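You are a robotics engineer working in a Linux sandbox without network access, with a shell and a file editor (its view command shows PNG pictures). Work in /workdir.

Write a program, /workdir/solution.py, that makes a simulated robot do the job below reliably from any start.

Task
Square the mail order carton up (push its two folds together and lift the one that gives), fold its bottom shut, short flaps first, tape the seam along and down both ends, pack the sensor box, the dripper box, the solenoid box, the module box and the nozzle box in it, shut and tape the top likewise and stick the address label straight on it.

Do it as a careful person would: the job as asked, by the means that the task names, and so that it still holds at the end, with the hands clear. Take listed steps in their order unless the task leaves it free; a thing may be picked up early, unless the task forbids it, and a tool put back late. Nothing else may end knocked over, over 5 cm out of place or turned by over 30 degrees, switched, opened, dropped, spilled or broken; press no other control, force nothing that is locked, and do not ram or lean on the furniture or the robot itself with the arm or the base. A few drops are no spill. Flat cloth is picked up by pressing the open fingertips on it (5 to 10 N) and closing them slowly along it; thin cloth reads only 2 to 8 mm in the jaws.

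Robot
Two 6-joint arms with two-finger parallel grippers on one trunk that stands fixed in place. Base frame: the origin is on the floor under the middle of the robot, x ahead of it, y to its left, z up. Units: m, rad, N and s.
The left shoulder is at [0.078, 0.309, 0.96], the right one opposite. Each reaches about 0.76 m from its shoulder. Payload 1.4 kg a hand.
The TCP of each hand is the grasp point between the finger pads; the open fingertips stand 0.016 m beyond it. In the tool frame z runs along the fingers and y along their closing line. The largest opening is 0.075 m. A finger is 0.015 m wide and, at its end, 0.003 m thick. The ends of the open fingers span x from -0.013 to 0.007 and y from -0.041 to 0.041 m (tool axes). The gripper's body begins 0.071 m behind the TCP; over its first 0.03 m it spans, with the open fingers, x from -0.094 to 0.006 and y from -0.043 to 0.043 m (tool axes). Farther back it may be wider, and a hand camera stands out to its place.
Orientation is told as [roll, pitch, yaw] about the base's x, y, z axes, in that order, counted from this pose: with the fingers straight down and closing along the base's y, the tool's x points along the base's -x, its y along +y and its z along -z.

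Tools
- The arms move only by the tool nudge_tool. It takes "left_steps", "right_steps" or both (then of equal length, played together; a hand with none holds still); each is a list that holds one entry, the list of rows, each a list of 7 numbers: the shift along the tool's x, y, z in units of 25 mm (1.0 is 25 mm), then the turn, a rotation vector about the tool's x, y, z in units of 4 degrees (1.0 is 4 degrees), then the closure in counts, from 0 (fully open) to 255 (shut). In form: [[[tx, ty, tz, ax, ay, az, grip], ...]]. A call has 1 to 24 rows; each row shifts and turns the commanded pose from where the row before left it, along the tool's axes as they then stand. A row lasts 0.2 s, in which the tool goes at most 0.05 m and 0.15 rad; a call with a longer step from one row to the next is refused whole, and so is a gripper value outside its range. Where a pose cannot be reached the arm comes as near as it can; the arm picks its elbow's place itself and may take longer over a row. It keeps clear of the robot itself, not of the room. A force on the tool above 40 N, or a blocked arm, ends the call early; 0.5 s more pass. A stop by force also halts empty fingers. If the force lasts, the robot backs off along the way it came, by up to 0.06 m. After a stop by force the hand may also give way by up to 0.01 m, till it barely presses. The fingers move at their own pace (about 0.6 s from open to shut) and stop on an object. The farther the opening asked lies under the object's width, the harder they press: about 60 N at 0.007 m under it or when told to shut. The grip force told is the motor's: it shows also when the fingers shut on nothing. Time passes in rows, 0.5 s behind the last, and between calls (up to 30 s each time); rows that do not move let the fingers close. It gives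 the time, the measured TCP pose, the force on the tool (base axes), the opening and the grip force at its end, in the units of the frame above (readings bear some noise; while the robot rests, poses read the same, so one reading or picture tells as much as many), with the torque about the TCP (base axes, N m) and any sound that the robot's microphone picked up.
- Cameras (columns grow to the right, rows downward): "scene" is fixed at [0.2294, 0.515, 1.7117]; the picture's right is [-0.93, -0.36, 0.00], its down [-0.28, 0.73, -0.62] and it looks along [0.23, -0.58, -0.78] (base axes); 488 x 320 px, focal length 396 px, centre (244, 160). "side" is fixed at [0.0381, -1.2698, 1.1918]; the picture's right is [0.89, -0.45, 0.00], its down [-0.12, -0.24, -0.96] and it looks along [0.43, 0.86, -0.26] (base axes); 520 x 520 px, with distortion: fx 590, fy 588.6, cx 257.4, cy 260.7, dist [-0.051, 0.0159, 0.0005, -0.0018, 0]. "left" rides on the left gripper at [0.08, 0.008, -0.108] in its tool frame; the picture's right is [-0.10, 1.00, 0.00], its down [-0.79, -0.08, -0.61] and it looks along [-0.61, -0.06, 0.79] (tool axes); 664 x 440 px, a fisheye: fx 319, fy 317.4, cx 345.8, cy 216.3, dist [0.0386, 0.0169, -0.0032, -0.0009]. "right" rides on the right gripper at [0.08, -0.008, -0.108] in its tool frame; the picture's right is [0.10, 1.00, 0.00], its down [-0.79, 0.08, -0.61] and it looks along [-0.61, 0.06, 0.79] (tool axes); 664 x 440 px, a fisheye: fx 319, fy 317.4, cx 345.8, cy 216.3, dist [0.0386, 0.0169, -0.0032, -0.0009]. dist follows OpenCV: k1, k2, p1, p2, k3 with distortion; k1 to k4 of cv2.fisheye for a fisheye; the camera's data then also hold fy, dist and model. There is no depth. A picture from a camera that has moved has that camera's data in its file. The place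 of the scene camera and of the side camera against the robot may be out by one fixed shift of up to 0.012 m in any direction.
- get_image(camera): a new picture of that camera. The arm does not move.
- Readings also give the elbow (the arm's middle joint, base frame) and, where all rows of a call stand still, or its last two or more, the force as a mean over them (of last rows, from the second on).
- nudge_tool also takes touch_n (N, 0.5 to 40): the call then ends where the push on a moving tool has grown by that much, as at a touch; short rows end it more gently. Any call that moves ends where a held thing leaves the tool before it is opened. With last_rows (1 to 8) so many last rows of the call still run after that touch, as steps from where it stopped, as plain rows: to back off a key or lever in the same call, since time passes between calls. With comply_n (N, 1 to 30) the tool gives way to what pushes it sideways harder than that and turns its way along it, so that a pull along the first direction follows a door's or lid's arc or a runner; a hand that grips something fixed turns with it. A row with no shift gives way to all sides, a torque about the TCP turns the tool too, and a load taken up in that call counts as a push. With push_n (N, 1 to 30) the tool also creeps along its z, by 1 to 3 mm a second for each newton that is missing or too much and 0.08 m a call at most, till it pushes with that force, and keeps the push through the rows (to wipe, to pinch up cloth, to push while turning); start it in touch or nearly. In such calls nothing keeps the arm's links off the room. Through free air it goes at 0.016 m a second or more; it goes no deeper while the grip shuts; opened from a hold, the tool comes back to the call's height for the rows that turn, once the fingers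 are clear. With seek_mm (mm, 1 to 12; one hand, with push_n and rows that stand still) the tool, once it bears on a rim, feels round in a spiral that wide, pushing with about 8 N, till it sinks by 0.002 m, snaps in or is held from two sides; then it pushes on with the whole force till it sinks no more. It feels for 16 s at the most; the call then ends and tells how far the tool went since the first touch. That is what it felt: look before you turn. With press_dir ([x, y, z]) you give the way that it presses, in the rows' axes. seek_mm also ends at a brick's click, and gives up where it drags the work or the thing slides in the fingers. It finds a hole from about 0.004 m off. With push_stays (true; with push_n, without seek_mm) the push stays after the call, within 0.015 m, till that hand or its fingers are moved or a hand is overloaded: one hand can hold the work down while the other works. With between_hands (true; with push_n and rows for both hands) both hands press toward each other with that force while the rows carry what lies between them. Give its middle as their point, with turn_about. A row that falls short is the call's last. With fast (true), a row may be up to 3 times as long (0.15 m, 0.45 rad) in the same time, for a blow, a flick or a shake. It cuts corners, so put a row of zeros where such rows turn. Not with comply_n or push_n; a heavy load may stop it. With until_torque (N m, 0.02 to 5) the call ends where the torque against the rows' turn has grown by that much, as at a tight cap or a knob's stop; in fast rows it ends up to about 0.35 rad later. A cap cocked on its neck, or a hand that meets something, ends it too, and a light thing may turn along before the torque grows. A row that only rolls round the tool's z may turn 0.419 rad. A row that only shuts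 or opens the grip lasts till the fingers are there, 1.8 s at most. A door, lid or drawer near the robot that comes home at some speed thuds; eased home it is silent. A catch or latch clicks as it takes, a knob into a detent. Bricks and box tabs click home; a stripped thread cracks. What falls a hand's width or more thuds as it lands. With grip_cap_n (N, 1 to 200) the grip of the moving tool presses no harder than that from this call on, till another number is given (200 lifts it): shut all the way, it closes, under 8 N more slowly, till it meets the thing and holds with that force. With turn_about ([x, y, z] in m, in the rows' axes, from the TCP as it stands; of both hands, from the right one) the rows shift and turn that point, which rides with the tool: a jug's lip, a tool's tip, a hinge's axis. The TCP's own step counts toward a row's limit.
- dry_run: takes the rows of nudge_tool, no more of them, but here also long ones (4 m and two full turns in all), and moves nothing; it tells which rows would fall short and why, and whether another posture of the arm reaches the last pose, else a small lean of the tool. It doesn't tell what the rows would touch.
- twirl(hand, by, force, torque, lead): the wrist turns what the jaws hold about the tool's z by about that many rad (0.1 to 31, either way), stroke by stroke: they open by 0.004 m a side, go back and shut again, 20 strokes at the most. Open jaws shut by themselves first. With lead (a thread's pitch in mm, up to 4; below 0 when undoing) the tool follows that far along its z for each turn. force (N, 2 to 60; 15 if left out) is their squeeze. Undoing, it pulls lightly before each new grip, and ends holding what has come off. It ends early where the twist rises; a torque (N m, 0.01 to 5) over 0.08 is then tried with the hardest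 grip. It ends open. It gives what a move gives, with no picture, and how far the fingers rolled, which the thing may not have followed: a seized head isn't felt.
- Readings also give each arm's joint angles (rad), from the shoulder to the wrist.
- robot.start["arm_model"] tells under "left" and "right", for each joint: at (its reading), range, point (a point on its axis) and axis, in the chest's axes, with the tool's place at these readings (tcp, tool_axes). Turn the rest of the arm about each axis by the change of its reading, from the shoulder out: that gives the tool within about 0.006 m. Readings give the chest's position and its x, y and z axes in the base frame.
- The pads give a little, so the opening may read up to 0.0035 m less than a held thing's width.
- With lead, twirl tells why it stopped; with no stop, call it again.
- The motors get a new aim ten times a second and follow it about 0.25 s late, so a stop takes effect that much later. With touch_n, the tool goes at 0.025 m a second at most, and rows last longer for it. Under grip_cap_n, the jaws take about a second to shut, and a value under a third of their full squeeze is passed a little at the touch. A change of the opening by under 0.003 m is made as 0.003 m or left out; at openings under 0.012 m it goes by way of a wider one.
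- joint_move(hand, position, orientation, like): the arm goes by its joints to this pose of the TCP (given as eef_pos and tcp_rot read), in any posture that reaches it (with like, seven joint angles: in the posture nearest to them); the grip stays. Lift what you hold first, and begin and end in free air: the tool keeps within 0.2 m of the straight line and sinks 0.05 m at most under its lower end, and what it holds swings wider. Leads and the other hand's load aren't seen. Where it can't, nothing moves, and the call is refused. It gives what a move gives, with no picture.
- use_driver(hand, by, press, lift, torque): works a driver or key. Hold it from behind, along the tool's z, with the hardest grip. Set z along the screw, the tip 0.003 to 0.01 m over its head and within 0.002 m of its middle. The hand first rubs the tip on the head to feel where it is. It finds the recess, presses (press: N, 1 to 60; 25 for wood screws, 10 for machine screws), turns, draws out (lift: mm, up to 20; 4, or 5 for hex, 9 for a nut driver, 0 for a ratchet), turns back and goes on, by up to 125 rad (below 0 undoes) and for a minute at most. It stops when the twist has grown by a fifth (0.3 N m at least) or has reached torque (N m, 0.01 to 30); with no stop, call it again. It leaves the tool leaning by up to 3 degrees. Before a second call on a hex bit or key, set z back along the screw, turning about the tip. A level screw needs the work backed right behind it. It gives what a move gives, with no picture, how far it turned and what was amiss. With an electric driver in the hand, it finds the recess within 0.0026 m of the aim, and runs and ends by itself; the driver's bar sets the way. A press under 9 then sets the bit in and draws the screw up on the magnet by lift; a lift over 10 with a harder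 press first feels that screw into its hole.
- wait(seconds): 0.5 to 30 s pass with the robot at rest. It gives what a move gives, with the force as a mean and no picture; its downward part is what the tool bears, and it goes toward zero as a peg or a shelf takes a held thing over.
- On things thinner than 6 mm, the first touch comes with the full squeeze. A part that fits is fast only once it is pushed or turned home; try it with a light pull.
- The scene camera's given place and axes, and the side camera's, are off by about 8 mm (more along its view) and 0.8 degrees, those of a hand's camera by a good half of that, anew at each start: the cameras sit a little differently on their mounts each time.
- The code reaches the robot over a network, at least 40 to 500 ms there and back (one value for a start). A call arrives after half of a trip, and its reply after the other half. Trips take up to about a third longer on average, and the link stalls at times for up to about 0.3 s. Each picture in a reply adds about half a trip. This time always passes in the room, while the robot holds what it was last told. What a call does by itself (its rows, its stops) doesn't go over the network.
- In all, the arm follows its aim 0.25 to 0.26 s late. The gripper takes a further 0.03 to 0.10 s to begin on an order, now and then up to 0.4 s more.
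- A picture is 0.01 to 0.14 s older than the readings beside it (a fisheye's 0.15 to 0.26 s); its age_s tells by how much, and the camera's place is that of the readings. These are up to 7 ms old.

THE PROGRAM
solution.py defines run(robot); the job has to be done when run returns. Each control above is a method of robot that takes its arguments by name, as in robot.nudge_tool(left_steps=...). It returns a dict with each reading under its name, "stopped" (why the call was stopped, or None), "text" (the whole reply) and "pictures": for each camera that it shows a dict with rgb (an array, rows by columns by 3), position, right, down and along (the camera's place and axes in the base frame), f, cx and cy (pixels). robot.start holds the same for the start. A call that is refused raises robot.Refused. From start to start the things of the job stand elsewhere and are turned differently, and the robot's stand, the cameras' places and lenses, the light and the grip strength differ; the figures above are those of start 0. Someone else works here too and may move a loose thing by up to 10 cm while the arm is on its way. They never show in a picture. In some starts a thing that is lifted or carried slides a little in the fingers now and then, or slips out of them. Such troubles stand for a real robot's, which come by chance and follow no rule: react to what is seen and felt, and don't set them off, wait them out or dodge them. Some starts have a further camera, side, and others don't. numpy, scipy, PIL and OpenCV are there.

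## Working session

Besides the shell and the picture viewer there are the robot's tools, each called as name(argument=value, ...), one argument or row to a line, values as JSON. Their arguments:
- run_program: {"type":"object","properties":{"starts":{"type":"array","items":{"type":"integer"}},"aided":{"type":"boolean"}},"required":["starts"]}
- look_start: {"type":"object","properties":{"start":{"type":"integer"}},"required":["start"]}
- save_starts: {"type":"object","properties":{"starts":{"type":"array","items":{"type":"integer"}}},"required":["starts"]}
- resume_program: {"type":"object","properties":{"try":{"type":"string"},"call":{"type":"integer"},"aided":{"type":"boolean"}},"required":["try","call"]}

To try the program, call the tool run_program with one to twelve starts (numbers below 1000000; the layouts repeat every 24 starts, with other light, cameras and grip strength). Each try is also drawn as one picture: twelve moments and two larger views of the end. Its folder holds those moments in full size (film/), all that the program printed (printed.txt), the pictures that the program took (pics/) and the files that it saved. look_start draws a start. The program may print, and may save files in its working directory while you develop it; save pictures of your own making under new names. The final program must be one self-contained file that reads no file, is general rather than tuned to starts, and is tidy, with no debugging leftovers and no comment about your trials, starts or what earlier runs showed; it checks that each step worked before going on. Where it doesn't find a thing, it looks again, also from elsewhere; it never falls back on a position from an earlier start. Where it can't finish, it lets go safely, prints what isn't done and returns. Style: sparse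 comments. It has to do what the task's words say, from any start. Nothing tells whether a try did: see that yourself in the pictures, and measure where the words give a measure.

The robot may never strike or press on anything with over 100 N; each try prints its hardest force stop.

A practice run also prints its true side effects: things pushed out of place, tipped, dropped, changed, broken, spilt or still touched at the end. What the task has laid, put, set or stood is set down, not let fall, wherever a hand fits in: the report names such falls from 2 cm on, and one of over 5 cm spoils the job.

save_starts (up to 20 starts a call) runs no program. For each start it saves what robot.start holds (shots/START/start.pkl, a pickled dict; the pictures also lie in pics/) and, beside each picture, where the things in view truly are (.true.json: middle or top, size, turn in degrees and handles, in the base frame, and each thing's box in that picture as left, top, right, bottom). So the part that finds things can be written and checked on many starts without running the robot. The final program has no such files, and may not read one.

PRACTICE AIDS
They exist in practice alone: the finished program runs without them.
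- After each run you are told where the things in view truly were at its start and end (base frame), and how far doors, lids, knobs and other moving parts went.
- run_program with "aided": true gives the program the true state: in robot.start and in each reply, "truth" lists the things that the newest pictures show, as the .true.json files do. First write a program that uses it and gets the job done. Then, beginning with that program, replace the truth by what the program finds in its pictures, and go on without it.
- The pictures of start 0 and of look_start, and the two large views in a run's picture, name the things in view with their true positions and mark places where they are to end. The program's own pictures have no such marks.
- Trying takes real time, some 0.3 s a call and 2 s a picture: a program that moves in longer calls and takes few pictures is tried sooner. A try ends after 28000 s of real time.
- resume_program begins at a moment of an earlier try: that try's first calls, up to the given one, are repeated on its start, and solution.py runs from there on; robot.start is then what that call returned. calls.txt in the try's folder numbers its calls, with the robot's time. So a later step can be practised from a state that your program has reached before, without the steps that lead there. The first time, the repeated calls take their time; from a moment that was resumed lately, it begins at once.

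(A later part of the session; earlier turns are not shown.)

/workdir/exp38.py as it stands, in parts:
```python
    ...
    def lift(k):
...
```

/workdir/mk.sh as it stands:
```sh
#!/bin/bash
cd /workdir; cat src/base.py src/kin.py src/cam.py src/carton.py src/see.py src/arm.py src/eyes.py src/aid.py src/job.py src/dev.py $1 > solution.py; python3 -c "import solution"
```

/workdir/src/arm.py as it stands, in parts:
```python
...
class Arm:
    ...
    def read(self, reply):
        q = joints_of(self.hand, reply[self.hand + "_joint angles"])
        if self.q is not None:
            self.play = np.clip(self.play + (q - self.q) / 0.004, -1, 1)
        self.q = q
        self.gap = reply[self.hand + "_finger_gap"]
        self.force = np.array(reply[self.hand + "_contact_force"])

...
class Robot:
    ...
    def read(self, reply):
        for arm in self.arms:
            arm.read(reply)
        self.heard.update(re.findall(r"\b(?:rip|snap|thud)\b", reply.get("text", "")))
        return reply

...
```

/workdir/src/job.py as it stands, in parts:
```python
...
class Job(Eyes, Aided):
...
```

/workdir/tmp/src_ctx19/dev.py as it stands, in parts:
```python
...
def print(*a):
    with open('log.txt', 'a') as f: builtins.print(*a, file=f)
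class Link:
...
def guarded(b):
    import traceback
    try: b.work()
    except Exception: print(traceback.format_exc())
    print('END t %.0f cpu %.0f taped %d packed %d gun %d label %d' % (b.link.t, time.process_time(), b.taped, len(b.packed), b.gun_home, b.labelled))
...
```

run_program(
  starts=[25,46,34],
  aided=true,
)

```text
start 25: the program ran to its end; ended at 0 s after 0 calls; force stops 0; side effects: none; picture: runs/094_start25/film.png
truly, at the start (base frame, m): mail order carton middle [0.48, -0.203, 0.742], turned -85.0 degrees; sensor box middle [0.508, 0.08, 0.76], turned 154.0 degrees; mail order carton inside top [0.435, -0.207, 0.828], turned -85.0 degrees; dripper box middle [0.369, 0.018, 0.757], turned 35.0 degrees; solenoid box middle [0.466, -0.02, 0.76], turned -9.0 degrees; module box middle [0.463, 0.249, 0.756], turned 141.0 degrees; nozzle box middle [0.623, 0.074, 0.755], turned 87.0 degrees; address label middle [0.678, -0.041, 0.815], turned -84.0 degrees; mail order carton front bottom flap middle [0.386, -0.211, 0.742], turned to 0.0 degrees (shut 90.0, open 0.0); mail order carton left bottom flap middle [0.387, -0.175, 0.749], turned to 0.0 degrees (shut 90.0, open 0.0); mail order carton left wall middle [0.477, -0.168, 0.749], turned to 2.0 degrees (shut 90.0, open 0.0); mail order carton back bottom flap middle [0.4, -0.38, 0.752], turned to 0.0 degrees (shut 90.0, open 0.0); mail order carton back wall middle [0.493, -0.373, 0.752], turned to 178.0 degrees (shut 90.0, open 0.0); mail order carton right bottom flap middle [0.406, -0.415, 0.745], turned to -0.0 degrees (shut 90.0, open 0.0); mail order carton right wall middle [0.496, -0.408, 0.745], turned to 2.0 degrees (shut 90.0, open 0.0); mail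 order carton left top flap middle [0.567, -0.161, 0.749], turned to 0.0 degrees (shut 90.0, open 0.0)
truly, at the end (base frame, m): mail order carton middle [0.48, -0.203, 0.742], turned -85.0 degrees; sensor box middle [0.508, 0.08, 0.76], turned 154.0 degrees; mail order carton inside top [0.435, -0.207, 0.828], turned -85.0 degrees; dripper box middle [0.369, 0.018, 0.757], turned 35.0 degrees; solenoid box middle [0.466, -0.02, 0.76], turned -9.0 degrees; module box middle [0.463, 0.249, 0.756], turned 141.0 degrees; nozzle box middle [0.623, 0.074, 0.755], turned 87.0 degrees; address label middle [0.678, -0.041, 0.815], turned -84.0 degrees; mail order carton front bottom flap middle [0.386, -0.211, 0.742], turned to 0.0 degrees (shut 90.0, open 0.0); mail order carton left bottom flap middle [0.387, -0.175, 0.749], turned to 0.0 degrees (shut 90.0, open 0.0); mail order carton left wall middle [0.477, -0.168, 0.749], turned to 2.0 degrees (shut 90.0, open 0.0); mail order carton back bottom flap middle [0.4, -0.38, 0.752], turned to 0.0 degrees (shut 90.0, open 0.0); mail order carton back wall middle [0.493, -0.373, 0.752], turned to 178.0 degrees (shut 90.0, open 0.0); mail order carton right bottom flap middle [0.406, -0.415, 0.745], turned to -0.0 degrees (shut 90.0, open 0.0); mail order carton right wall middle [0.496, -0.408, 0.745], turned to 2.0 degrees (shut 90.0, open 0.0); mail order carton left top flap middle [0.567, -0.161, 0.749], turned to 0.0 degrees (shut 90.0, open 0.0)
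truly, parts that move: mail order carton front bottom flap turns from 90 (shut) to 0 (open) degrees: 0 at the start, 0 to 0 on the way, 0 at the end; mail order carton left bottom flap turns from 90 (shut) to 0 (open) degrees: 0 at the start, 0 to 0 on the way, 0 at the end; mail order carton left wall turns from 90 (shut) to 0 (open) degrees: 2 at the start, 2 to 2 on the way, 2 at the end; mail order carton back bottom flap turns from 90 (shut) to 0 (open) degrees: 0 at the start, 0 to 0 on the way, 0 at the end; mail order carton back wall turns from 90 (shut) to 0 (open) degrees: 178 at the start, 178 to 178 on the way, 178 at the end; mail order carton right bottom flap turns from 90 (shut) to 0 (open) degrees: -0 at the start, -0 to -0 on the way, -0 at the end; mail order carton right wall turns from 90 (shut) to 0 (open) degrees: 2 at the start, 2 to 2 on the way, 2 at the end; mail order carton left top flap turns from 90 (shut) to 0 (open) degrees: 0 at the start, 0 to 0 on the way, 0 at the end

start 46: the program ran to its end; ended at 0 s after 0 calls; force stops 0; side effects: none; picture: runs/094_start46/film.png
truly, at the start (base frame, m): mail order carton middle [0.497, -0.266, 0.742], turned -83.0 degrees; sensor box middle [0.388, 0.049, 0.76], turned -180.0 degrees; mail order carton inside top [0.452, -0.272, 0.828], turned -83.0 degrees; dripper box middle [0.478, 0.036, 0.757], turned 78.0 degrees; solenoid box middle [0.473, 0.162, 0.76], turned 76.0 degrees; module box middle [0.538, -0.092, 0.756], turned -154.0 degrees; nozzle box middle [0.407, -0.071, 0.755], turned 1.0 degrees; address label middle [0.705, -0.073, 0.815], turned -68.0 degrees; mail order carton left bottom flap middle [0.403, -0.243, 0.749], turned to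 0.0 degrees (shut 90.0, open 0.0); mail order carton front bottom flap middle [0.404, -0.278, 0.742], turned to 0.0 degrees (shut 90.0, open 0.0); mail order carton left wall middle [0.492, -0.231, 0.749], turned to 2.0 degrees (shut 90.0, open 0.0); mail order carton back bottom flap middle [0.425, -0.447, 0.752], turned to 0.0 degrees (shut 90.0, open 0.0); mail order carton right bottom flap middle [0.433, -0.481, 0.745], turned to -0.0 degrees (shut 90.0, open 0.0); mail order carton left top flap middle [0.581, -0.22, 0.749], turned to 0.0 degrees (shut 90.0, open 0.0); mail order carton back wall middle [0.518, -0.435, 0.752], turned to 178.0 degrees (shut 90.0, open 0.0); mail order carton front top flap middle [0.59, -0.254, 0.742], turned to 0.0 degrees (shut 90.0, open 0.0)
truly, at the end (base frame, m): mail order carton middle [0.497, -0.266, 0.742], turned -83.0 degrees; sensor box middle [0.388, 0.049, 0.76], turned -180.0 degrees; mail order carton inside top [0.452, -0.272, 0.828], turned -83.0 degrees; dripper box middle [0.478, 0.036, 0.757], turned 78.0 degrees; solenoid box middle [0.473, 0.162, 0.76], turned 76.0 degrees; module box middle [0.538, -0.092, 0.756], turned -154.0 degrees; nozzle box middle [0.407, -0.071, 0.755], turned 1.0 degrees; address label middle [0.705, -0.073, 0.815], turned -68.0 degrees; mail order carton left bottom flap middle [0.403, -0.243, 0.749], turned to 0.0 degrees (shut 90.0, open 0.0); mail order carton front bottom flap middle [0.404, -0.278, 0.742], turned to 0.0 degrees (shut 90.0, open 0.0); mail order carton left wall middle [0.492, -0.231, 0.749], turned to 2.0 degrees (shut 90.0, open 0.0); mail order carton back bottom flap middle [0.425, -0.447, 0.752], turned to 0.0 degrees (shut 90.0, open 0.0); mail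 order carton right bottom flap middle [0.433, -0.481, 0.745], turned to -0.0 degrees (shut 90.0, open 0.0); mail order carton left top flap middle [0.581, -0.22, 0.749], turned to 0.0 degrees (shut 90.0, open 0.0); mail order carton back wall middle [0.518, -0.435, 0.752], turned to 178.0 degrees (shut 90.0, open 0.0); mail order carton front top flap middle [0.59, -0.254, 0.742], turned to 0.0 degrees (shut 90.0, open 0.0)
truly, parts that move: mail order carton left bottom flap turns from 90 (shut) to 0 (open) degrees: 0 at the start, 0 to 0 on the way, 0 at the end; mail order carton front bottom flap turns from 90 (shut) to 0 (open) degrees: 0 at the start, 0 to 0 on the way, 0 at the end; mail order carton left wall turns from 90 (shut) to 0 (open) degrees: 2 at the start, 2 to 2 on the way, 2 at the end; mail order carton back bottom flap turns from 90 (shut) to 0 (open) degrees: 0 at the start, 0 to 0 on the way, 0 at the end; mail order carton right bottom flap turns from 90 (shut) to 0 (open) degrees: -0 at the start, -0 to -0 on the way, -0 at the end; mail order carton left top flap turns from 90 (shut) to 0 (open) degrees: 0 at the start, 0 to 0 on the way, 0 at the end; mail order carton back wall turns from 90 (shut) to 0 (open) degrees: 178 at the start, 178 to 178 on the way, 178 at the end; mail order carton front top flap turns from 90 (shut) to 0 (open) degrees: 0 at the start, 0 to 0 on the way, 0 at the end

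start 34: the program ran to its end; ended at 0 s after 0 calls; force stops 0; side effects: none; picture: runs/094_start34/film.png
truly, at the start (base frame, m): mail order carton middle [0.526, -0.219, 0.742], turned -82.0 degrees; sensor box middle [0.499, 0.104, 0.76], turned 153.0 degrees; mail order carton inside top [0.481, -0.225, 0.828], turned -82.0 degrees; dripper box middle [0.456, -0.008, 0.757], turned -29.0 degrees; solenoid box middle [0.35, 0.16, 0.76], turned -77.0 degrees; module box middle [0.475, 0.235, 0.756], turned -54.0 degrees; nozzle box middle [0.35, 0.066, 0.755], turned -151.0 degrees; address label middle [0.614, 0.084, 0.815], turned -100.0 degrees; mail order carton left bottom flap middle [0.431, -0.197, 0.749], turned to 0.0 degrees (shut 90.0, open 0.0); mail order carton front bottom flap middle [0.433, -0.233, 0.742], turned to 0.0 degrees (shut 90.0, open 0.0); mail order carton left wall middle [0.52, -0.184, 0.749], turned to 2.0 degrees (shut 90.0, open 0.0); mail order carton back bottom flap middle [0.457, -0.401, 0.752], turned to 0.0 degrees (shut 90.0, open 0.0); mail order carton right bottom flap middle [0.466, -0.435, 0.745], turned to -0.0 degrees (shut 90.0, open 0.0); mail order carton left top flap middle [0.609, -0.171, 0.749], turned to 0.0 degrees (shut 90.0, open 0.0); mail order carton back wall middle [0.55, -0.387, 0.752], turned to 178.0 degrees (shut 90.0, open 0.0); mail order carton front top flap middle [0.618, -0.205, 0.742], turned to 0.0 degrees (shut 90.0, open 0.0)
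truly, at the end (base frame, m): mail order carton middle [0.526, -0.219, 0.742], turned -82.0 degrees; sensor box middle [0.499, 0.104, 0.76], turned 153.0 degrees; mail order carton inside top [0.481, -0.225, 0.828], turned -82.0 degrees; dripper box middle [0.456, -0.008, 0.757], turned -29.0 degrees; solenoid box middle [0.35, 0.16, 0.76], turned -77.0 degrees; module box middle [0.475, 0.235, 0.756], turned -54.0 degrees; nozzle box middle [0.35, 0.066, 0.755], turned -151.0 degrees; address label middle [0.614, 0.084, 0.815], turned -100.0 degrees; mail order carton left bottom flap middle [0.431, -0.197, 0.749], turned to 0.0 degrees (shut 90.0, open 0.0); mail order carton front bottom flap middle [0.433, -0.233, 0.742], turned to 0.0 degrees (shut 90.0, open 0.0); mail order carton left wall middle [0.52, -0.184, 0.749], turned to 2.0 degrees (shut 90.0, open 0.0); mail order carton back bottom flap middle [0.457, -0.401, 0.752], turned to 0.0 degrees (shut 90.0, open 0.0); mail order carton right bottom flap middle [0.466, -0.435, 0.745], turned to -0.0 degrees (shut 90.0, open 0.0); mail order carton left top flap middle [0.609, -0.171, 0.749], turned to 0.0 degrees (shut 90.0, open 0.0); mail order carton back wall middle [0.55, -0.387, 0.752], turned to 178.0 degrees (shut 90.0, open 0.0); mail order carton front top flap middle [0.618, -0.205, 0.742], turned to 0.0 degrees (shut 90.0, open 0.0)
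truly, parts that move: mail order carton left bottom flap turns from 90 (shut) to 0 (open) degrees: 0 at the start, 0 to 0 on the way, 0 at the end; mail order carton front bottom flap turns from 90 (shut) to 0 (open) degrees: 0 at the start, 0 to 0 on the way, 0 at the end; mail order carton left wall turns from 90 (shut) to 0 (open) degrees: 2 at the start, 2 to 2 on the way, 2 at the end; mail order carton back bottom flap turns from 90 (shut) to 0 (open) degrees: 0 at the start, 0 to 0 on the way, 0 at the end; mail order carton right bottom flap turns from 90 (shut) to 0 (open) degrees: -0 at the start, -0 to -0 on the way, -0 at the end; mail order carton left top flap turns from 90 (shut) to 0 (open) degrees: 0 at the start, 0 to 0 on the way, 0 at the end; mail order carton back wall turns from 90 (shut) to 0 (open) degrees: 178 at the start, 178 to 178 on the way, 178 at the end; mail order carton front top flap turns from 90 (shut) to 0 (open) degrees: 0 at the start, 0 to 0 on the way, 0 at the end
```

```bash
cd /workdir; tail -4 runs/094_start25/log.txt; cat > exp39.py <<'E'

def run(robot):
    step = Job.next_step
    Job.next_step = lambda b: None if b.carton and b.carton.stands and not b.unsure else step(b)
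    guarded(Job(Link(robot)))
E
./mk.sh exp39.py
```

```text
                      ~~~~~~~~~^^^
AttributeError: Can't get local object 'run.<locals>.<lambda>'

END t 0 cpu 0 taped 0 packed 0 gun 0 label 0
```

run_program(
  starts=[25,46,34],
  aided=true,
)

```text
start 25: the program ran to its end; ended at 1001 s after 623 calls; force stops 0; side effects: none; picture: runs/095_start25/film.png
truly, at the start (base frame, m): mail order carton middle [0.48, -0.203, 0.742], turned -85.0 degrees; sensor box middle [0.508, 0.08, 0.76], turned 154.0 degrees; mail order carton inside top [0.435, -0.207, 0.828], turned -85.0 degrees; dripper box middle [0.369, 0.018, 0.757], turned 35.0 degrees; solenoid box middle [0.466, -0.02, 0.76], turned -9.0 degrees; module box middle [0.463, 0.249, 0.756], turned 141.0 degrees; nozzle box middle [0.623, 0.074, 0.755], turned 87.0 degrees; address label middle [0.678, -0.041, 0.815], turned -84.0 degrees; mail order carton front bottom flap middle [0.386, -0.211, 0.742], turned to 0.0 degrees (shut 90.0, open 0.0); mail order carton left bottom flap middle [0.387, -0.175, 0.749], turned to 0.0 degrees (shut 90.0, open 0.0); mail order carton left wall middle [0.477, -0.168, 0.749], turned to 2.0 degrees (shut 90.0, open 0.0); mail order carton back bottom flap middle [0.4, -0.38, 0.752], turned to 0.0 degrees (shut 90.0, open 0.0); mail order carton back wall middle [0.493, -0.373, 0.752], turned to 178.0 degrees (shut 90.0, open 0.0); mail order carton right bottom flap middle [0.406, -0.415, 0.745], turned to -0.0 degrees (shut 90.0, open 0.0); mail order carton right wall middle [0.496, -0.408, 0.745], turned to 2.0 degrees (shut 90.0, open 0.0); mail order carton left top flap middle [0.567, -0.161, 0.749], turned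 to 0.0 degrees (shut 90.0, open 0.0)
truly, at the end (base frame, m): sensor box middle [0.346, 0.32, 0.76], turned -174.0 degrees; mail order carton inside top [0.449, -0.265, 0.833], turned -113.0 degrees; dripper box middle [0.344, 0.225, 0.757], turned 14.0 degrees; solenoid box middle [0.571, 0.276, 0.76], turned 26.0 degrees; module box middle [0.463, 0.249, 0.756], turned 141.0 degrees; nozzle box middle [0.527, 0.349, 0.755], turned -147.0 degrees; address label middle [0.678, -0.041, 0.815], turned -84.0 degrees; mail order carton back bottom flap middle [0.339, -0.399, 0.75], turned to -0.8 degrees (shut 90.0, open 0.0); mail order carton right bottom flap middle [0.329, -0.433, 0.742], turned to 0.9 degrees (shut 90.0, open 0.0); mail order carton right wall middle [0.412, -0.468, 0.742], turned to 2.0 degrees (shut 90.0, open 0.0); mail order carton back wall middle [0.425, -0.436, 0.75], turned to 178.0 degrees (shut 90.0, open 0.0); mail order carton right top flap middle [0.495, -0.503, 0.742], turned to -0.0 degrees (shut 90.0, open 0.0); mail order carton back top flap middle [0.512, -0.473, 0.75], turned to 0.4 degrees (shut 90.0, open 0.0); mail order carton front bottom flap middle [0.405, -0.243, 0.746], turned to 0.0 degrees (shut 90.0, open 0.0); mail order carton left bottom flap middle [0.422, -0.212, 0.754], turned to 0.3 degrees (shut 90.0, open 0.0); red tape gun middle [0.502, -0.632, 0.77], turned 10.0 degrees
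truly, parts that move: mail order carton front bottom flap turns from 90 (shut) to 0 (open) degrees: 0 at the start, -1.6 to 0.2 on the way, 0 at the end; mail order carton left bottom flap turns from 90 (shut) to 0 (open) degrees: 0 at the start, -0.5 to 1.7 on the way, 0.3 at the end; mail order carton left wall turns from 90 (shut) to 0 (open) degrees: 2 at the start, 2 to 13.5 on the way, 2 at the end; mail order carton back bottom flap turns from 90 (shut) to 0 (open) degrees: 0 at the start, -1.7 to 0 on the way, -0.8 at the end; mail order carton back wall turns from 90 (shut) to 0 (open) degrees: 178 at the start, 166.5 to 178 on the way, 178 at the end; mail order carton right bottom flap turns from 90 (shut) to 0 (open) degrees: -0 at the start, -0 to 2.2 on the way, 0.9 at the end; mail order carton right wall turns from 90 (shut) to 0 (open) degrees: 2 at the start, 2 to 13.5 on the way, 2 at the end; mail order carton left top flap turns from 90 (shut) to 0 (open) degrees: 0 at the start, -0.2 to 0.1 on the way, -0.1 at the end

start 46: the program ran to its end; ended at 1033 s after 634 calls; force stops 1, the hardest at 40 N; side effects: none; picture: runs/095_start46/film.png
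truly, at the start (base frame, m): mail order carton middle [0.497, -0.266, 0.742], turned -83.0 degrees; sensor box middle [0.388, 0.049, 0.76], turned -180.0 degrees; mail order carton inside top [0.452, -0.272, 0.828], turned -83.0 degrees; dripper box middle [0.478, 0.036, 0.757], turned 78.0 degrees; solenoid box middle [0.473, 0.162, 0.76], turned 76.0 degrees; module box middle [0.538, -0.092, 0.756], turned -154.0 degrees; nozzle box middle [0.407, -0.071, 0.755], turned 1.0 degrees; address label middle [0.705, -0.073, 0.815], turned -68.0 degrees; mail order carton left bottom flap middle [0.403, -0.243, 0.749], turned to 0.0 degrees (shut 90.0, open 0.0); mail order carton front bottom flap middle [0.404, -0.278, 0.742], turned to 0.0 degrees (shut 90.0, open 0.0); mail order carton left wall middle [0.492, -0.231, 0.749], turned to 2.0 degrees (shut 90.0, open 0.0); mail order carton back bottom flap middle [0.425, -0.447, 0.752], turned to 0.0 degrees (shut 90.0, open 0.0); mail order carton right bottom flap middle [0.433, -0.481, 0.745], turned to -0.0 degrees (shut 90.0, open 0.0); mail order carton left top flap middle [0.581, -0.22, 0.749], turned to 0.0 degrees (shut 90.0, open 0.0); mail order carton back wall middle [0.518, -0.435, 0.752], turned to 178.0 degrees (shut 90.0, open 0.0); mail order carton front top flap middle [0.59, -0.254, 0.742], turned to 0.0 degrees (shut 90.0, open 0.0)
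truly, at the end (base frame, m): mail order carton middle [0.51, -0.263, 0.742], turned -116.0 degrees; sensor box middle [0.347, 0.294, 0.76], turned 151.0 degrees; mail order carton inside top [0.47, -0.244, 0.828], turned -116.0 degrees; dripper box middle [0.334, 0.173, 0.757], turned 127.0 degrees; solenoid box middle [0.473, 0.162, 0.76], turned 76.0 degrees; module box middle [0.596, 0.192, 0.756], turned -40.0 degrees; nozzle box middle [0.564, 0.298, 0.755], turned 29.0 degrees; address label middle [0.705, -0.073, 0.815], turned -68.0 degrees; mail order carton right bottom flap middle [0.339, -0.408, 0.745], turned to 1.0 degrees (shut 90.0, open 0.0); mail order carton back bottom flap middle [0.351, -0.374, 0.752], turned to -0.8 degrees (shut 90.0, open 0.0); mail order carton right wall middle [0.42, -0.448, 0.745], turned to 2.0 degrees (shut 90.0, open 0.0); mail order carton back wall middle [0.435, -0.416, 0.752], turned to 178.0 degrees (shut 90.0, open 0.0); mail order carton right top flap middle [0.5, -0.487, 0.745], turned to 0.1 degrees (shut 90.0, open 0.0); mail order carton back top flap middle [0.519, -0.457, 0.751], turned to 0.3 degrees (shut 90.0, open 0.0); mail order carton front bottom flap middle [0.426, -0.222, 0.742], turned to 0.2 degrees (shut 90.0, open 0.0); mail order carton left bottom flap middle [0.445, -0.192, 0.749], turned to 0.1 degrees (shut 90.0, open 0.0)
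truly, parts that move: mail order carton left bottom flap turns from 90 (shut) to 0 (open) degrees: 0 at the start, -0.2 to 1.4 on the way, 0.1 at the end; mail order carton front bottom flap turns from 90 (shut) to 0 (open) degrees: 0 at the start, -1.6 to 0.5 on the way, 0.2 at the end; mail order carton left wall turns from 90 (shut) to 0 (open) degrees: 2 at the start, 2 to 14.1 on the way, 2 at the end; mail order carton back bottom flap turns from 90 (shut) to 0 (open) degrees: 0 at the start, -1.7 to 0 on the way, -0.8 at the end; mail order carton right bottom flap turns from 90 (shut) to 0 (open) degrees: -0 at the start, -0 to 2.2 on the way, 1 at the end; mail order carton left top flap turns from 90 (shut) to 0 (open) degrees: 0 at the start, -0.3 to 0 on the way, -0.1 at the end; mail order carton back wall turns from 90 (shut) to 0 (open) degrees: 178 at the start, 165.9 to 178 on the way, 178 at the end; mail order carton front top flap turns from 90 (shut) to 0 (open) degrees: 0 at the start, 0 to 0.6 on the way, 0.5 at the end

start 34: the program ran to its end; ended at 790 s after 501 calls; force stops 0; side effects: none; picture: runs/095_start34/film.png
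truly, at the start (base frame, m): mail order carton middle [0.526, -0.219, 0.742], turned -82.0 degrees; sensor box middle [0.499, 0.104, 0.76], turned 153.0 degrees; mail order carton inside top [0.481, -0.225, 0.828], turned -82.0 degrees; dripper box middle [0.456, -0.008, 0.757], turned -29.0 degrees; solenoid box middle [0.35, 0.16, 0.76], turned -77.0 degrees; module box middle [0.475, 0.235, 0.756], turned -54.0 degrees; nozzle box middle [0.35, 0.066, 0.755], turned -151.0 degrees; address label middle [0.614, 0.084, 0.815], turned -100.0 degrees; mail order carton left bottom flap middle [0.431, -0.197, 0.749], turned to 0.0 degrees (shut 90.0, open 0.0); mail order carton front bottom flap middle [0.433, -0.233, 0.742], turned to 0.0 degrees (shut 90.0, open 0.0); mail order carton left wall middle [0.52, -0.184, 0.749], turned to 2.0 degrees (shut 90.0, open 0.0); mail order carton back bottom flap middle [0.457, -0.401, 0.752], turned to 0.0 degrees (shut 90.0, open 0.0); mail order carton right bottom flap middle [0.466, -0.435, 0.745], turned to -0.0 degrees (shut 90.0, open 0.0); mail order carton left top flap middle [0.609, -0.171, 0.749], turned to 0.0 degrees (shut 90.0, open 0.0); mail order carton back wall middle [0.55, -0.387, 0.752], turned to 178.0 degrees (shut 90.0, open 0.0); mail order carton front top flap middle [0.618, -0.205, 0.742], turned to 0.0 degrees (shut 90.0, open 0.0)
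truly, at the end (base frame, m): mail order carton middle [0.573, -0.186, 0.742], turned -107.0 degrees; sensor box middle [0.422, 0.347, 0.76], turned -143.0 degrees; mail order carton inside top [0.53, -0.173, 0.828], turned -107.0 degrees; dripper box middle [0.572, 0.353, 0.757], turned 36.0 degrees; solenoid box middle [0.35, 0.16, 0.76], turned -77.0 degrees; module box middle [0.475, 0.235, 0.756], turned -54.0 degrees; nozzle box middle [0.302, 0.322, 0.755], turned 7.0 degrees; address label middle [0.614, 0.084, 0.815], turned -100.0 degrees
truly, parts that move: mail order carton left bottom flap turns from 90 (shut) to 0 (open) degrees: 0 at the start, 0 to 1.7 on the way, 0.3 at the end; mail order carton front bottom flap turns from 90 (shut) to 0 (open) degrees: 0 at the start, -1.6 to 0.1 on the way, 0 at the end; mail order carton left wall turns from 90 (shut) to 0 (open) degrees: 2 at the start, 2 to 12.4 on the way, 2 at the end; mail order carton back bottom flap turns from 90 (shut) to 0 (open) degrees: 0 at the start, -1.5 to 0.4 on the way, -0.8 at the end; mail order carton right bottom flap turns from 90 (shut) to 0 (open) degrees: -0 at the start, -0.1 to 2 on the way, 0.9 at the end; mail order carton left top flap turns from 90 (shut) to 0 (open) degrees: 0 at the start, -0.2 to 0 on the way, -0.1 at the end; mail order carton back wall turns from 90 (shut) to 0 (open) degrees: 178 at the start, 167.6 to 178 on the way, 178 at the end; mail order carton front top flap turns from 90 (shut) to 0 (open) degrees: 0 at the start, 0 to 0.6 on the way, 0.2 at the end
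```

```bash
cd /workdir; grep -A42 "== slide the flat" runs/095_start34/log.txt | cut -c1-150 | head -60; grep -h "plan\|stopped:" runs/095_start{25,46}/log.txt | cut -c1-230 | uniq | head -24
```

```text
[152 245s] == slide the flat carton into reach
  [158] confirm lies 0.536 -0.302 yaw 8 sh 2 fl [0 0 0 0] [0 0 0 0] | share 0.96 err 0 mm 0.1 deg sh 0 [0 0 0 0]
      creep [-4  0 -2] [1 0 1]
      creep [ 2 -5  7] [ 0 -4  1]
      creep [ 3 -6  7] [2 6 0]
      creep [ -2 -16   7] [ 3 20  1]
      creep [ -7 -10   5] [ 5 13 -1]
      creep [ -3 -15   6] [4 8 0]
  [174] see lies 0.540 -0.278 yaw -5 sh 2 fl [0 0 0 0] [0 0 0 0] | share 0.83 err 2 mm 0.2 deg sh 0 [0 0 0 0]
   plan [ 0.547 -0.192 -0.091] 0.693 0.02 -> 0.54 -0.226 -15.0 room 0.042
[174 285s] == slide the flat carton into reach
  [179] confirm lies 0.540 -0.278 yaw -5 sh 2 fl [0 0 0 0] [0 0 0 0] | share 0.77 err 1 mm 0.2 deg sh 0 [0 0 0 0]
      creep [-2 -1  1] [ 0 -2  2]
      creep [1 0 2] [ 1 -1  1]
      creep [3 4 2] [-1 -4  1]
      creep [6 7 3] [4 3 1]
      creep [6 4 2] [1 2 1]
  [191] see lies 0.518 -0.305 yaw -15 sh 2 fl [0 0 0 0] [0 0 0 0] | share 0.95 err 2 mm 0.0 deg sh 0 [0 0 0 0]
   plan [ 0.539 -0.221 -0.256] 0.708 0.044 -> 0.539 -0.221 -15.0 room 0.044
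[191 315s] == square the carton up
ramp [40. 10.  0.]
  [196] confirm lies 0.518 -0.305 yaw -15 sh 2 fl [0 0 0 0] [0 0 0 0] | share 0.77 err 2 mm 0.3 deg sh 0 [0 0 0 0]
      creep [-4 -1  3]
      creep [-1 -1  2]
      creep [-1  0 -1]
      creep [ 0 -1  1]
      creep [-2 -1  0]
      in [ 7.  -1.2  2.7] [-8.   9.3  1.4]
      16 [ 9.3 -2.9  4.9] [-5.  -0.4 16.8]
      lift 2 [ 0. -1.  1.] [-0.  1. -1.] [ 1.8 -8.2 -1.8] [-3.5 -0.4 18.2]
      lift 11 [ 2. -0.  4.] [-0.  1. -1.] [-0.7 -4.4 -5.9] [ 0.6 -2.7 12.5]
      lift 20 [-5. 14. 12.] [-5.  1. -4.] [ 1.6 -2.6 -1.9] [ 1.7 -1.8 13.9]
Couldn't square the carton up: the fold doesn't give
[214 352s] == look things over
   astray 217 right [0.02  0.077] [-0.006  0.037  0.029  0.009  0.009  0.014] [3.2 0.1 1.4]
  [222] see lies 0.532 -0.289 yaw -18 sh 2 fl [ 0  1 -1  0] [0 0 0 0] | share 0.98 err 1 mm 0.1 deg sh 0 [0 0 0 0]
   plan [ 0.56  -0.208 -0.311] 0.713 0.02 -> 0.54 -0.226 -15.0 room 0.042
[223 362s] == slide the flat carton into reach
  [228] confirm lies 0.532 -0.289 yaw -18 sh 2 fl [0 1 0 0] [0 0 0 0] | share 0.92 err 2 mm 0.7 deg sh 0 [0 0 0 0]
      creep [1 0 3] [0 1 0]
      creep [ 1 -1  3] [-1 -1  0]
      creep [ 1 -6  7] [0 2 0]
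      creep [ -3 -17   7] [ 3 13  1]
  [240] see lies 0.529 -0.287 yaw -16 sh 2 fl [ 0  1 -1  0] [0 0 0 0] | share 0.98 err 2 mm 0.1 deg sh 0 [0 0 0 0]
   plan [ 0.553 -0.204 -0.277] 0.705 0.029 -> 0.553 -0.204 -16.0 room 0.029
[240 389s] == square the carton up
ramp [40. 10.  0.]
  [245] confirm lies 0.529 -0.287 yaw -16 sh 2 fl [ 0  1 -1  0] [0 0 0 0] | share 0.68 err 1 mm 0.0 deg sh 0 [0 0 0 0]
      creep [-3 -1  3]
      creep [-2 -1  3]
      creep [ 0  1 -1]
      creep [-1 -1  1]
      creep [-2  0  0]
      in [ 7.1 -0.9  3.2] [-7.7  8.4  2.6]
      16 [10.  -2.6  4.4] [-5.2  0.9 16.6]
      lift 2 [-1. -1.  0.] [ 0.  1. -0.] [ 2.4 -7.3 -3.5] [-6.4  5.9 17. ]
      lift 11 [ 1. -0.  5.] [0. 1. 1.] [-1.8 -4.6 -4.5] [ 1.2 -3.  11.5]
      lift 20 [-3. 14. 14.] [-5.  1. -3.] [-0.6 -0.8 -2.7] [ 2.7 -2.3 13.8]
Couldn't square the carton up: the fold doesn't give
[260 421s] == look things over
   plan [ 0.478 -0.204  0.078] 0.655 0.019 -> 0.49 -0.28 -24.0 room 0.023
   plan [ 0.485 -0.278 -0.378] 0.718 0.016 -> 0.485 -0.278 -22.0 room 0.016
   plan [ 0.507 -0.261 -0.453] 0.717 0.012 -> 0.507 -0.261 -26.0 room 0.012
   plan [ 0.527 -0.248 -0.508] 0.72 0.007 -> 0.49 -0.28 -24.0 room 0.023
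   plan [ 0.49  -0.285 -0.416] 0.727 0.022 -> 0.49 -0.285 -24.0 room 0.022
   plan [ 0.514 -0.272 -0.485] 0.73 0.021 -> 0.49 -0.28 -24.0 room 0.023
   plan [ 0.487 -0.277 -0.387] 0.718 0.015 -> 0.487 -0.277 -22.0 room 0.015
   plan [ 0.51  -0.258 -0.456] 0.716 0.01 -> 0.49 -0.28 -24.0 room 0.023
   plan [ 0.491 -0.279 -0.405] 0.722 0.02 -> 0.491 -0.279 -23.0 room 0.02
   plan [ 0.508 -0.268 -0.457] 0.724 0.02 -> 0.508 -0.268 -26.0 room 0.02
   plan [ 0.525 -0.265 -0.544] 0.732 0.007 -> 0.49 -0.28 -24.0 room 0.023
   plan [ 0.489 -0.28  -0.403] 0.721 0.02 -> 0.489 -0.28 -23.0 room 0.02
   plan [ 0.51  -0.27  -0.445] 0.726 0.02 -> 0.51 -0.27 -26.0 room 0.02
   plan [ 0.53  -0.262 -0.498] 0.733 0.007 -> 0.49 -0.28 -24.0 room 0.023
   plan [ 0.49  -0.281 -0.422] 0.723 0.025 -> 0.49 -0.281 -24.0 room 0.025
   plan [ 0.516 -0.269 -0.48 ] 0.729 0.02 -> 0.49 -0.28 -24.0 room 0.023
   plan [ 0.487 -0.28  -0.456] 0.72 0.028 -> 0.487 -0.28 -26.0 room 0.028
   plan [ 0.509 -0.267 -0.507] 0.723 0.021 -> 0.49 -0.28 -24.0 room 0.023
   plan [ 0.49  -0.28  -0.403] 0.722 0.021 -> 0.49 -0.28 -23.0 room 0.021
stopped: stopped in row 6 (left hand): the held thing left the tool; the commanded pose is now the measured one [] [('left', array([-0.44,  0.91, -0.45, -0.48,  0.03, -1.18]), array([ 1.4, -1. , -0.1]))]
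   plan [ 0.497 -0.266  0.121] 0.715 -0.006 -> 0.49 -0.28 -24.0 room 0.012
   plan [ 0.489 -0.277 -0.43 ] 0.718 0.011 -> 0.489 -0.277 -25.0 room 0.011
   plan [ 0.512 -0.26  -0.498] 0.72 0.007 -> 0.49 -0.28 -24.0 room 0.012
   plan [ 0.49  -0.276 -0.392] 0.719 0.007 -> 0.49 -0.276 -22.0 room 0.007
```

```bash
cd /workdir; python3 - <<'E'
import re
for s in (25,46,34):
    t=open(f'/workdir/runs/095_start{s}/log.txt').read()
    for blk in t.split('== ')[1:]:
        if blk.startswith('slide the flat'):
            c=[re.findall(r'-?\d+',l) for l in blk.split('\n') if 'creep' in l]
            print(s,' | '.join('%s,%s %s,%s'%(a[1],a[2],a[4],a[5]) for a in c), [l[:60] for l in blk.split('\n') if 'stopped:' in l])
E
grep -B12 "^stopped.*force" runs/095_start46/log.txt | cut -c1-260 | tail -16
```

```text
25 5,-3 -2,-4 | -2,0 -2,-1 | 6,-2 -4,1 | 8,-1 -2,2 | 21,-2 11,-1 | -2,-1 -7,1 | 6,2 0,1 | 3,-1 -2,0 []
25 1,0 -2,1 | 1,-1 0,-1 | 3,10 -2,1 | 9,-1 3,1 | -2,-2 -5,1 []
25 0,1 0,0 | 0,2 0,0 | 5,-1 -5,3 | 6,2 -2,0 []
25 0,-3 -1,2 | 1,-1 0,0 | 1,0 -1,-1 | 5,-1 -3,2 []
25 -1,-2 -2,1 | 2,-1 -2,1 | 5,-1 -4,1 | 6,1 0,1 | 4,1 -2,1 []
25 0,-2 0,-1 | 1,0 -1,0 | 6,1 -1,0 | 1,3 -2,0 | 1,2 -2,0 []
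25 -2,2 5,-3 | 1,-1 -5,0 | 2,-1 0,1 | 3,0 -2,0 | 5,0 3,2 []
25 4,-3 -2,-1 | 0,1 -1,0 | 1,1 -1,0 | 6,0 2,0 | 3,2 -2,0 []
46 4,-2 -1,-1 | 3,-1 -5,0 | 4,-2 -9,4 | 12,0 1,1 | 8,-3 -2,1 | 7,-3 2,-1 | 8,-1 4,-1 []
46 2,-1 0,0 | 0,2 0,-1 | 5,0 -3,1 | 5,1 0,1 | 5,1 0,0 []
46 -1,4 -2,0 | 1,2 -1,-1 | 5,3 -2,-1 | 8,2 2,0 | 4,1 -1,1 []
46 -1,-1 0,0 | 1,1 0,0 | 6,1 0,1 | 6,1 1,0 | 4,2 -2,1 []
46 -1,-1 -1,1 | 1,2 -2,1 | 7,3 -2,1 | 8,1 3,2 | 5,2 0,2 []
46 -1,3 1,2 | 0,0 -3,1 | 6,1 -2,0 | 6,1 3,0 | 5,2 -2,1 []
34 0,-2 0,1 | -5,7 -4,1 | -6,7 6,0 | -16,7 20,1 | -10,5 13,-1 | -15,6 8,0 []
34 -1,1 -2,2 | 0,2 -1,1 | 4,2 -4,1 | 7,3 3,1 | 4,2 2,1 []
34 0,3 1,0 | -1,3 -1,0 | -6,7 2,0 | -17,7 13,1 []
34 -1,4 1,0 | 1,1 -1,1 | 1,7 -5,0 | -16,7 18,3 | -12,6 10,-3 []
34 -4,2 0,3 | 1,2 -2,2 | -7,8 6,-1 | -16,6 15,0 []
34 0,0 1,-1 | 1,1 0,0 | 3,2 -4,0 | -25,8 22,1 | -9,7 9,-2 []
34 0,0 2,1 | 0,3 -1,1 | 3,5 -5,-2 | -25,8 27,3 | -10,7 10,-3 []
34 -1,0 -1,1 | 2,0 0,3 | 0,1 0,0 | 2,-1 4,1 | 2,3 3,-2 []
34 0,1 1,1 | 1,1 0,0 | -9,6 3,2 | -17,7 9,0 []
34 0,0 -1,0 | 0,1 -1,1 | 3,2 -5,1 | -28,9 19,0 | -11,8 13,-2 []
  [391] confirm lies 0.478 -0.337 yaw -25 sh 2 fl [ 0  1 -1  0] [0 0 0 0] | share 0.70 err 1 mm 0.1 deg sh 0 [0 0 0 0]
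      creep [ 1 -1  3]
      creep [ 0 -1  1]
      creep [-1 -1  0]
      creep [0 0 0]
      creep [-2 -1  1]
      in [ 7.4 -1.4  4.4] [-7.6  9.   1.6]
      16 [ 6.5 -3.4  3.5] [-3.4  1.7 19. ]
      lift 2 [-3.  1. -2.] [ 0.  0. -0.] [-0.9 -6.4 -2.1] [-3.3  2.8 17.9]
      lift 11 [-1.  2.  4.] [1. 0. 2.] [-2.6 -4.1 -4. ] [ 2.1 -3.5 11.3]
      [404] TEXT stops so far: 1, the hardest at 40 N
      [404] TEXT stopped in row 11 (left hand): the force on the tool passed its limit at 40 N (the readings are from after the stop); the commanded pose is now the measured one
stopped: stopped in row 11 (left hand): the force on the tool passed its limit at 40 N (the readings are from after the stop); the commanded pose is now the measured one [] [('right', array([-0.86,  0.5 ,  0.4 , -0.76, -0.75, -0.46]), array([-0.3,  2. ,  0.7])
```

```bash
cd /workdir; ls runs/092*/ | head -20; python3 - <<'E'
import cv2,glob
f=glob.glob('/workdir/runs/092*/lift.png'); print(f, cv2.imread(f[0]).shape)
E
diff <(sed -n '/def square/,/def pinch/p' tmp/src_ctx18/job.py) <(sed -n '/def square/,/def pinch/p' src/job.py)
```

```text
calls.txt
film
film.png
finds.pkl
lift.png
log.txt
pics
printed.txt
shots.pkl
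solution.py
['/workdir/runs/092_start46/lift.png'] (340, 1500, 3)
16c16,18
<             held, bearing = L.tip, L.goal
---
>             held, bearing = L.tip, L.goal @ pose(CORNER)
>             # on the ledge, the fingertips swing round till their end lies level and their flank is clear of the rising flap
>             swung = pose(bearing[:3, 3], c.T[:3, :3] @ ry(-3 * D2R) @ aimed(-55 * D2R, 47 * D2R)) if flat else bearing
22,23c24,26
<                 away = pose(apply(bearing, CORNER), rotv(-0.25 * flat * angle * inward) @ bearing[:3, :3]) @ pose(-CORNER)
<                 self.follow({R: way[k], L: away}, 0.04 + 0.02 * angle)
---
>                 if flat and k in (1, 2):
>                     L.push = L.push - c.T[:3, :3] @ [0.9, 0.3, 2]
>                 self.follow({R: way[k], L: between(bearing, swung, min(k / 2, 1)) @ pose(-CORNER)}, 0.04 + 0.02 * angle)
26c29
<                 if norm(L.tip - held) > 0.025 or R.miss > 0.045 or (k == 0 and flat and (R.T - R.goal)[:3, 3] @ inward > 0.01):
---
>                 if norm(L.tip - held) > 0.025 or R.miss > 0.045 or (flat and k < 4 and (R.T - R.goal)[:3, 3] @ inward > 0.011):
```

View /workdir/runs/092_start46/lift.png

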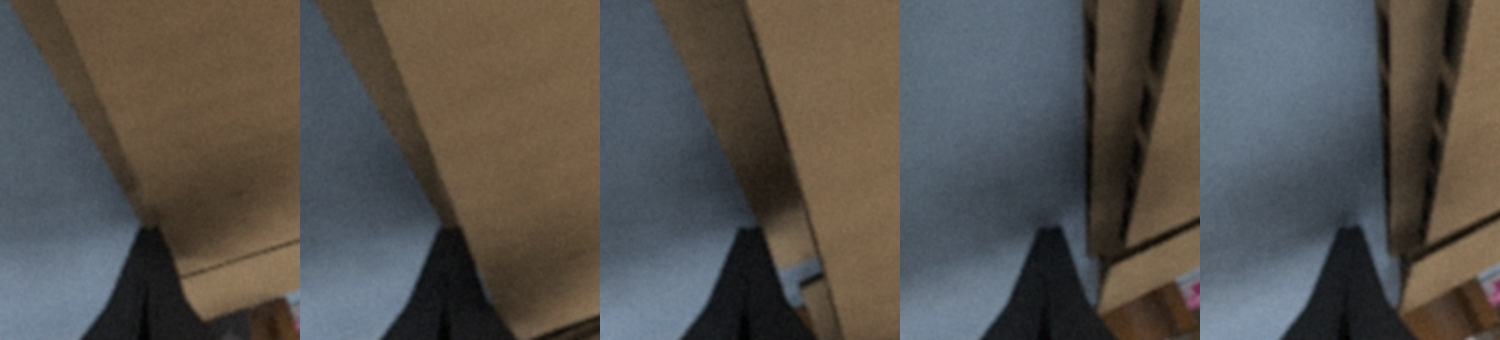

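```bash
cd /workdir; grep "true sh\|lift\| in \[\| 16 \[" runs/092_start46/log.txt | cut -c1-170; grep -n "== square" runs/095_start{25,34,46}/log.txt | awk -F: '{print $1,$3}' | awk '!s[$1]++'
```

```text
   tight lifting the fold right -0.29 0.56
      in [ 6.1 -3.2  4.4] [-7.5  9.6  4.6]
      16 [ 5.7 -0.2  8.3] [-6.6  1.9 12.3]
      lift 2 [-4. -3. -0.] [0. 0. 1.] [ 2.4 -8.5 -0.7] [-5.5  2.6 10.4]
        true sh 2 moved [ 0. -1.  0.] [ 0.  -0.1  0.1] pin [5.7 1.5 8.6] tilt 14 rot err [ 1.  1. -0.] fl [-0. -0.  0.  0.]
      lift 11 [-0.  1. -0.] [ 6. -1. -0.] [ 4.  -6.4 -4.5] [-0.4 -8.   9.7]
        true sh 9 moved [5. 4. 1.] [-0.   0.6  0.3] pin [ 6.4 -3.9  5.8] tilt 18 rot err [-0.  0.  1.] fl [-2.  2. -2.  2.]
      lift 20 [-1.  2.  3.] [ 4. -0. -1.] [ 4.  -8.4 -3.2] [ 0.3 -8.3  9.1]
        true sh 19 moved [6. 4. 1.] [-0.1  0.8  0. ] pin [ 3.7 -4.8  3.8] tilt 20 rot err [-0.  0.  0.] fl [-2.  4. -3.  3.]
      lift 29 [-2. 18.  2.] [ 3.  1. -3.] [ 3.5 -4.7 -3.3] [ 0.6 -8.5  9. ]
        true sh 2 moved [15. 21.  0.] [-0.  -0.  -2.2] pin [ -4.  -25.6   4.5] tilt 23 rot err [-0.  1.  0.] fl [-0.  1. -1.  0.]
      lift 38 [-3. 17.  4.] [ 3. -0. -2.] [ 3.  -6.2 -0.1] [-0.9 -6.9  9.9]
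        true sh 2 moved [15. 21.  0.] [-0.  -0.  -2.2] pin [ -4.3 -26.6   6. ] tilt 25 rot err [-0.  1. -0.] fl [-0.  1. -1.  0.]
runs/095_start25/log.txt [186 290s] == square the carton up
runs/095_start34/log.txt [191 315s] == square the carton up
runs/095_start46/log.txt [234 374s] == square the carton up
```

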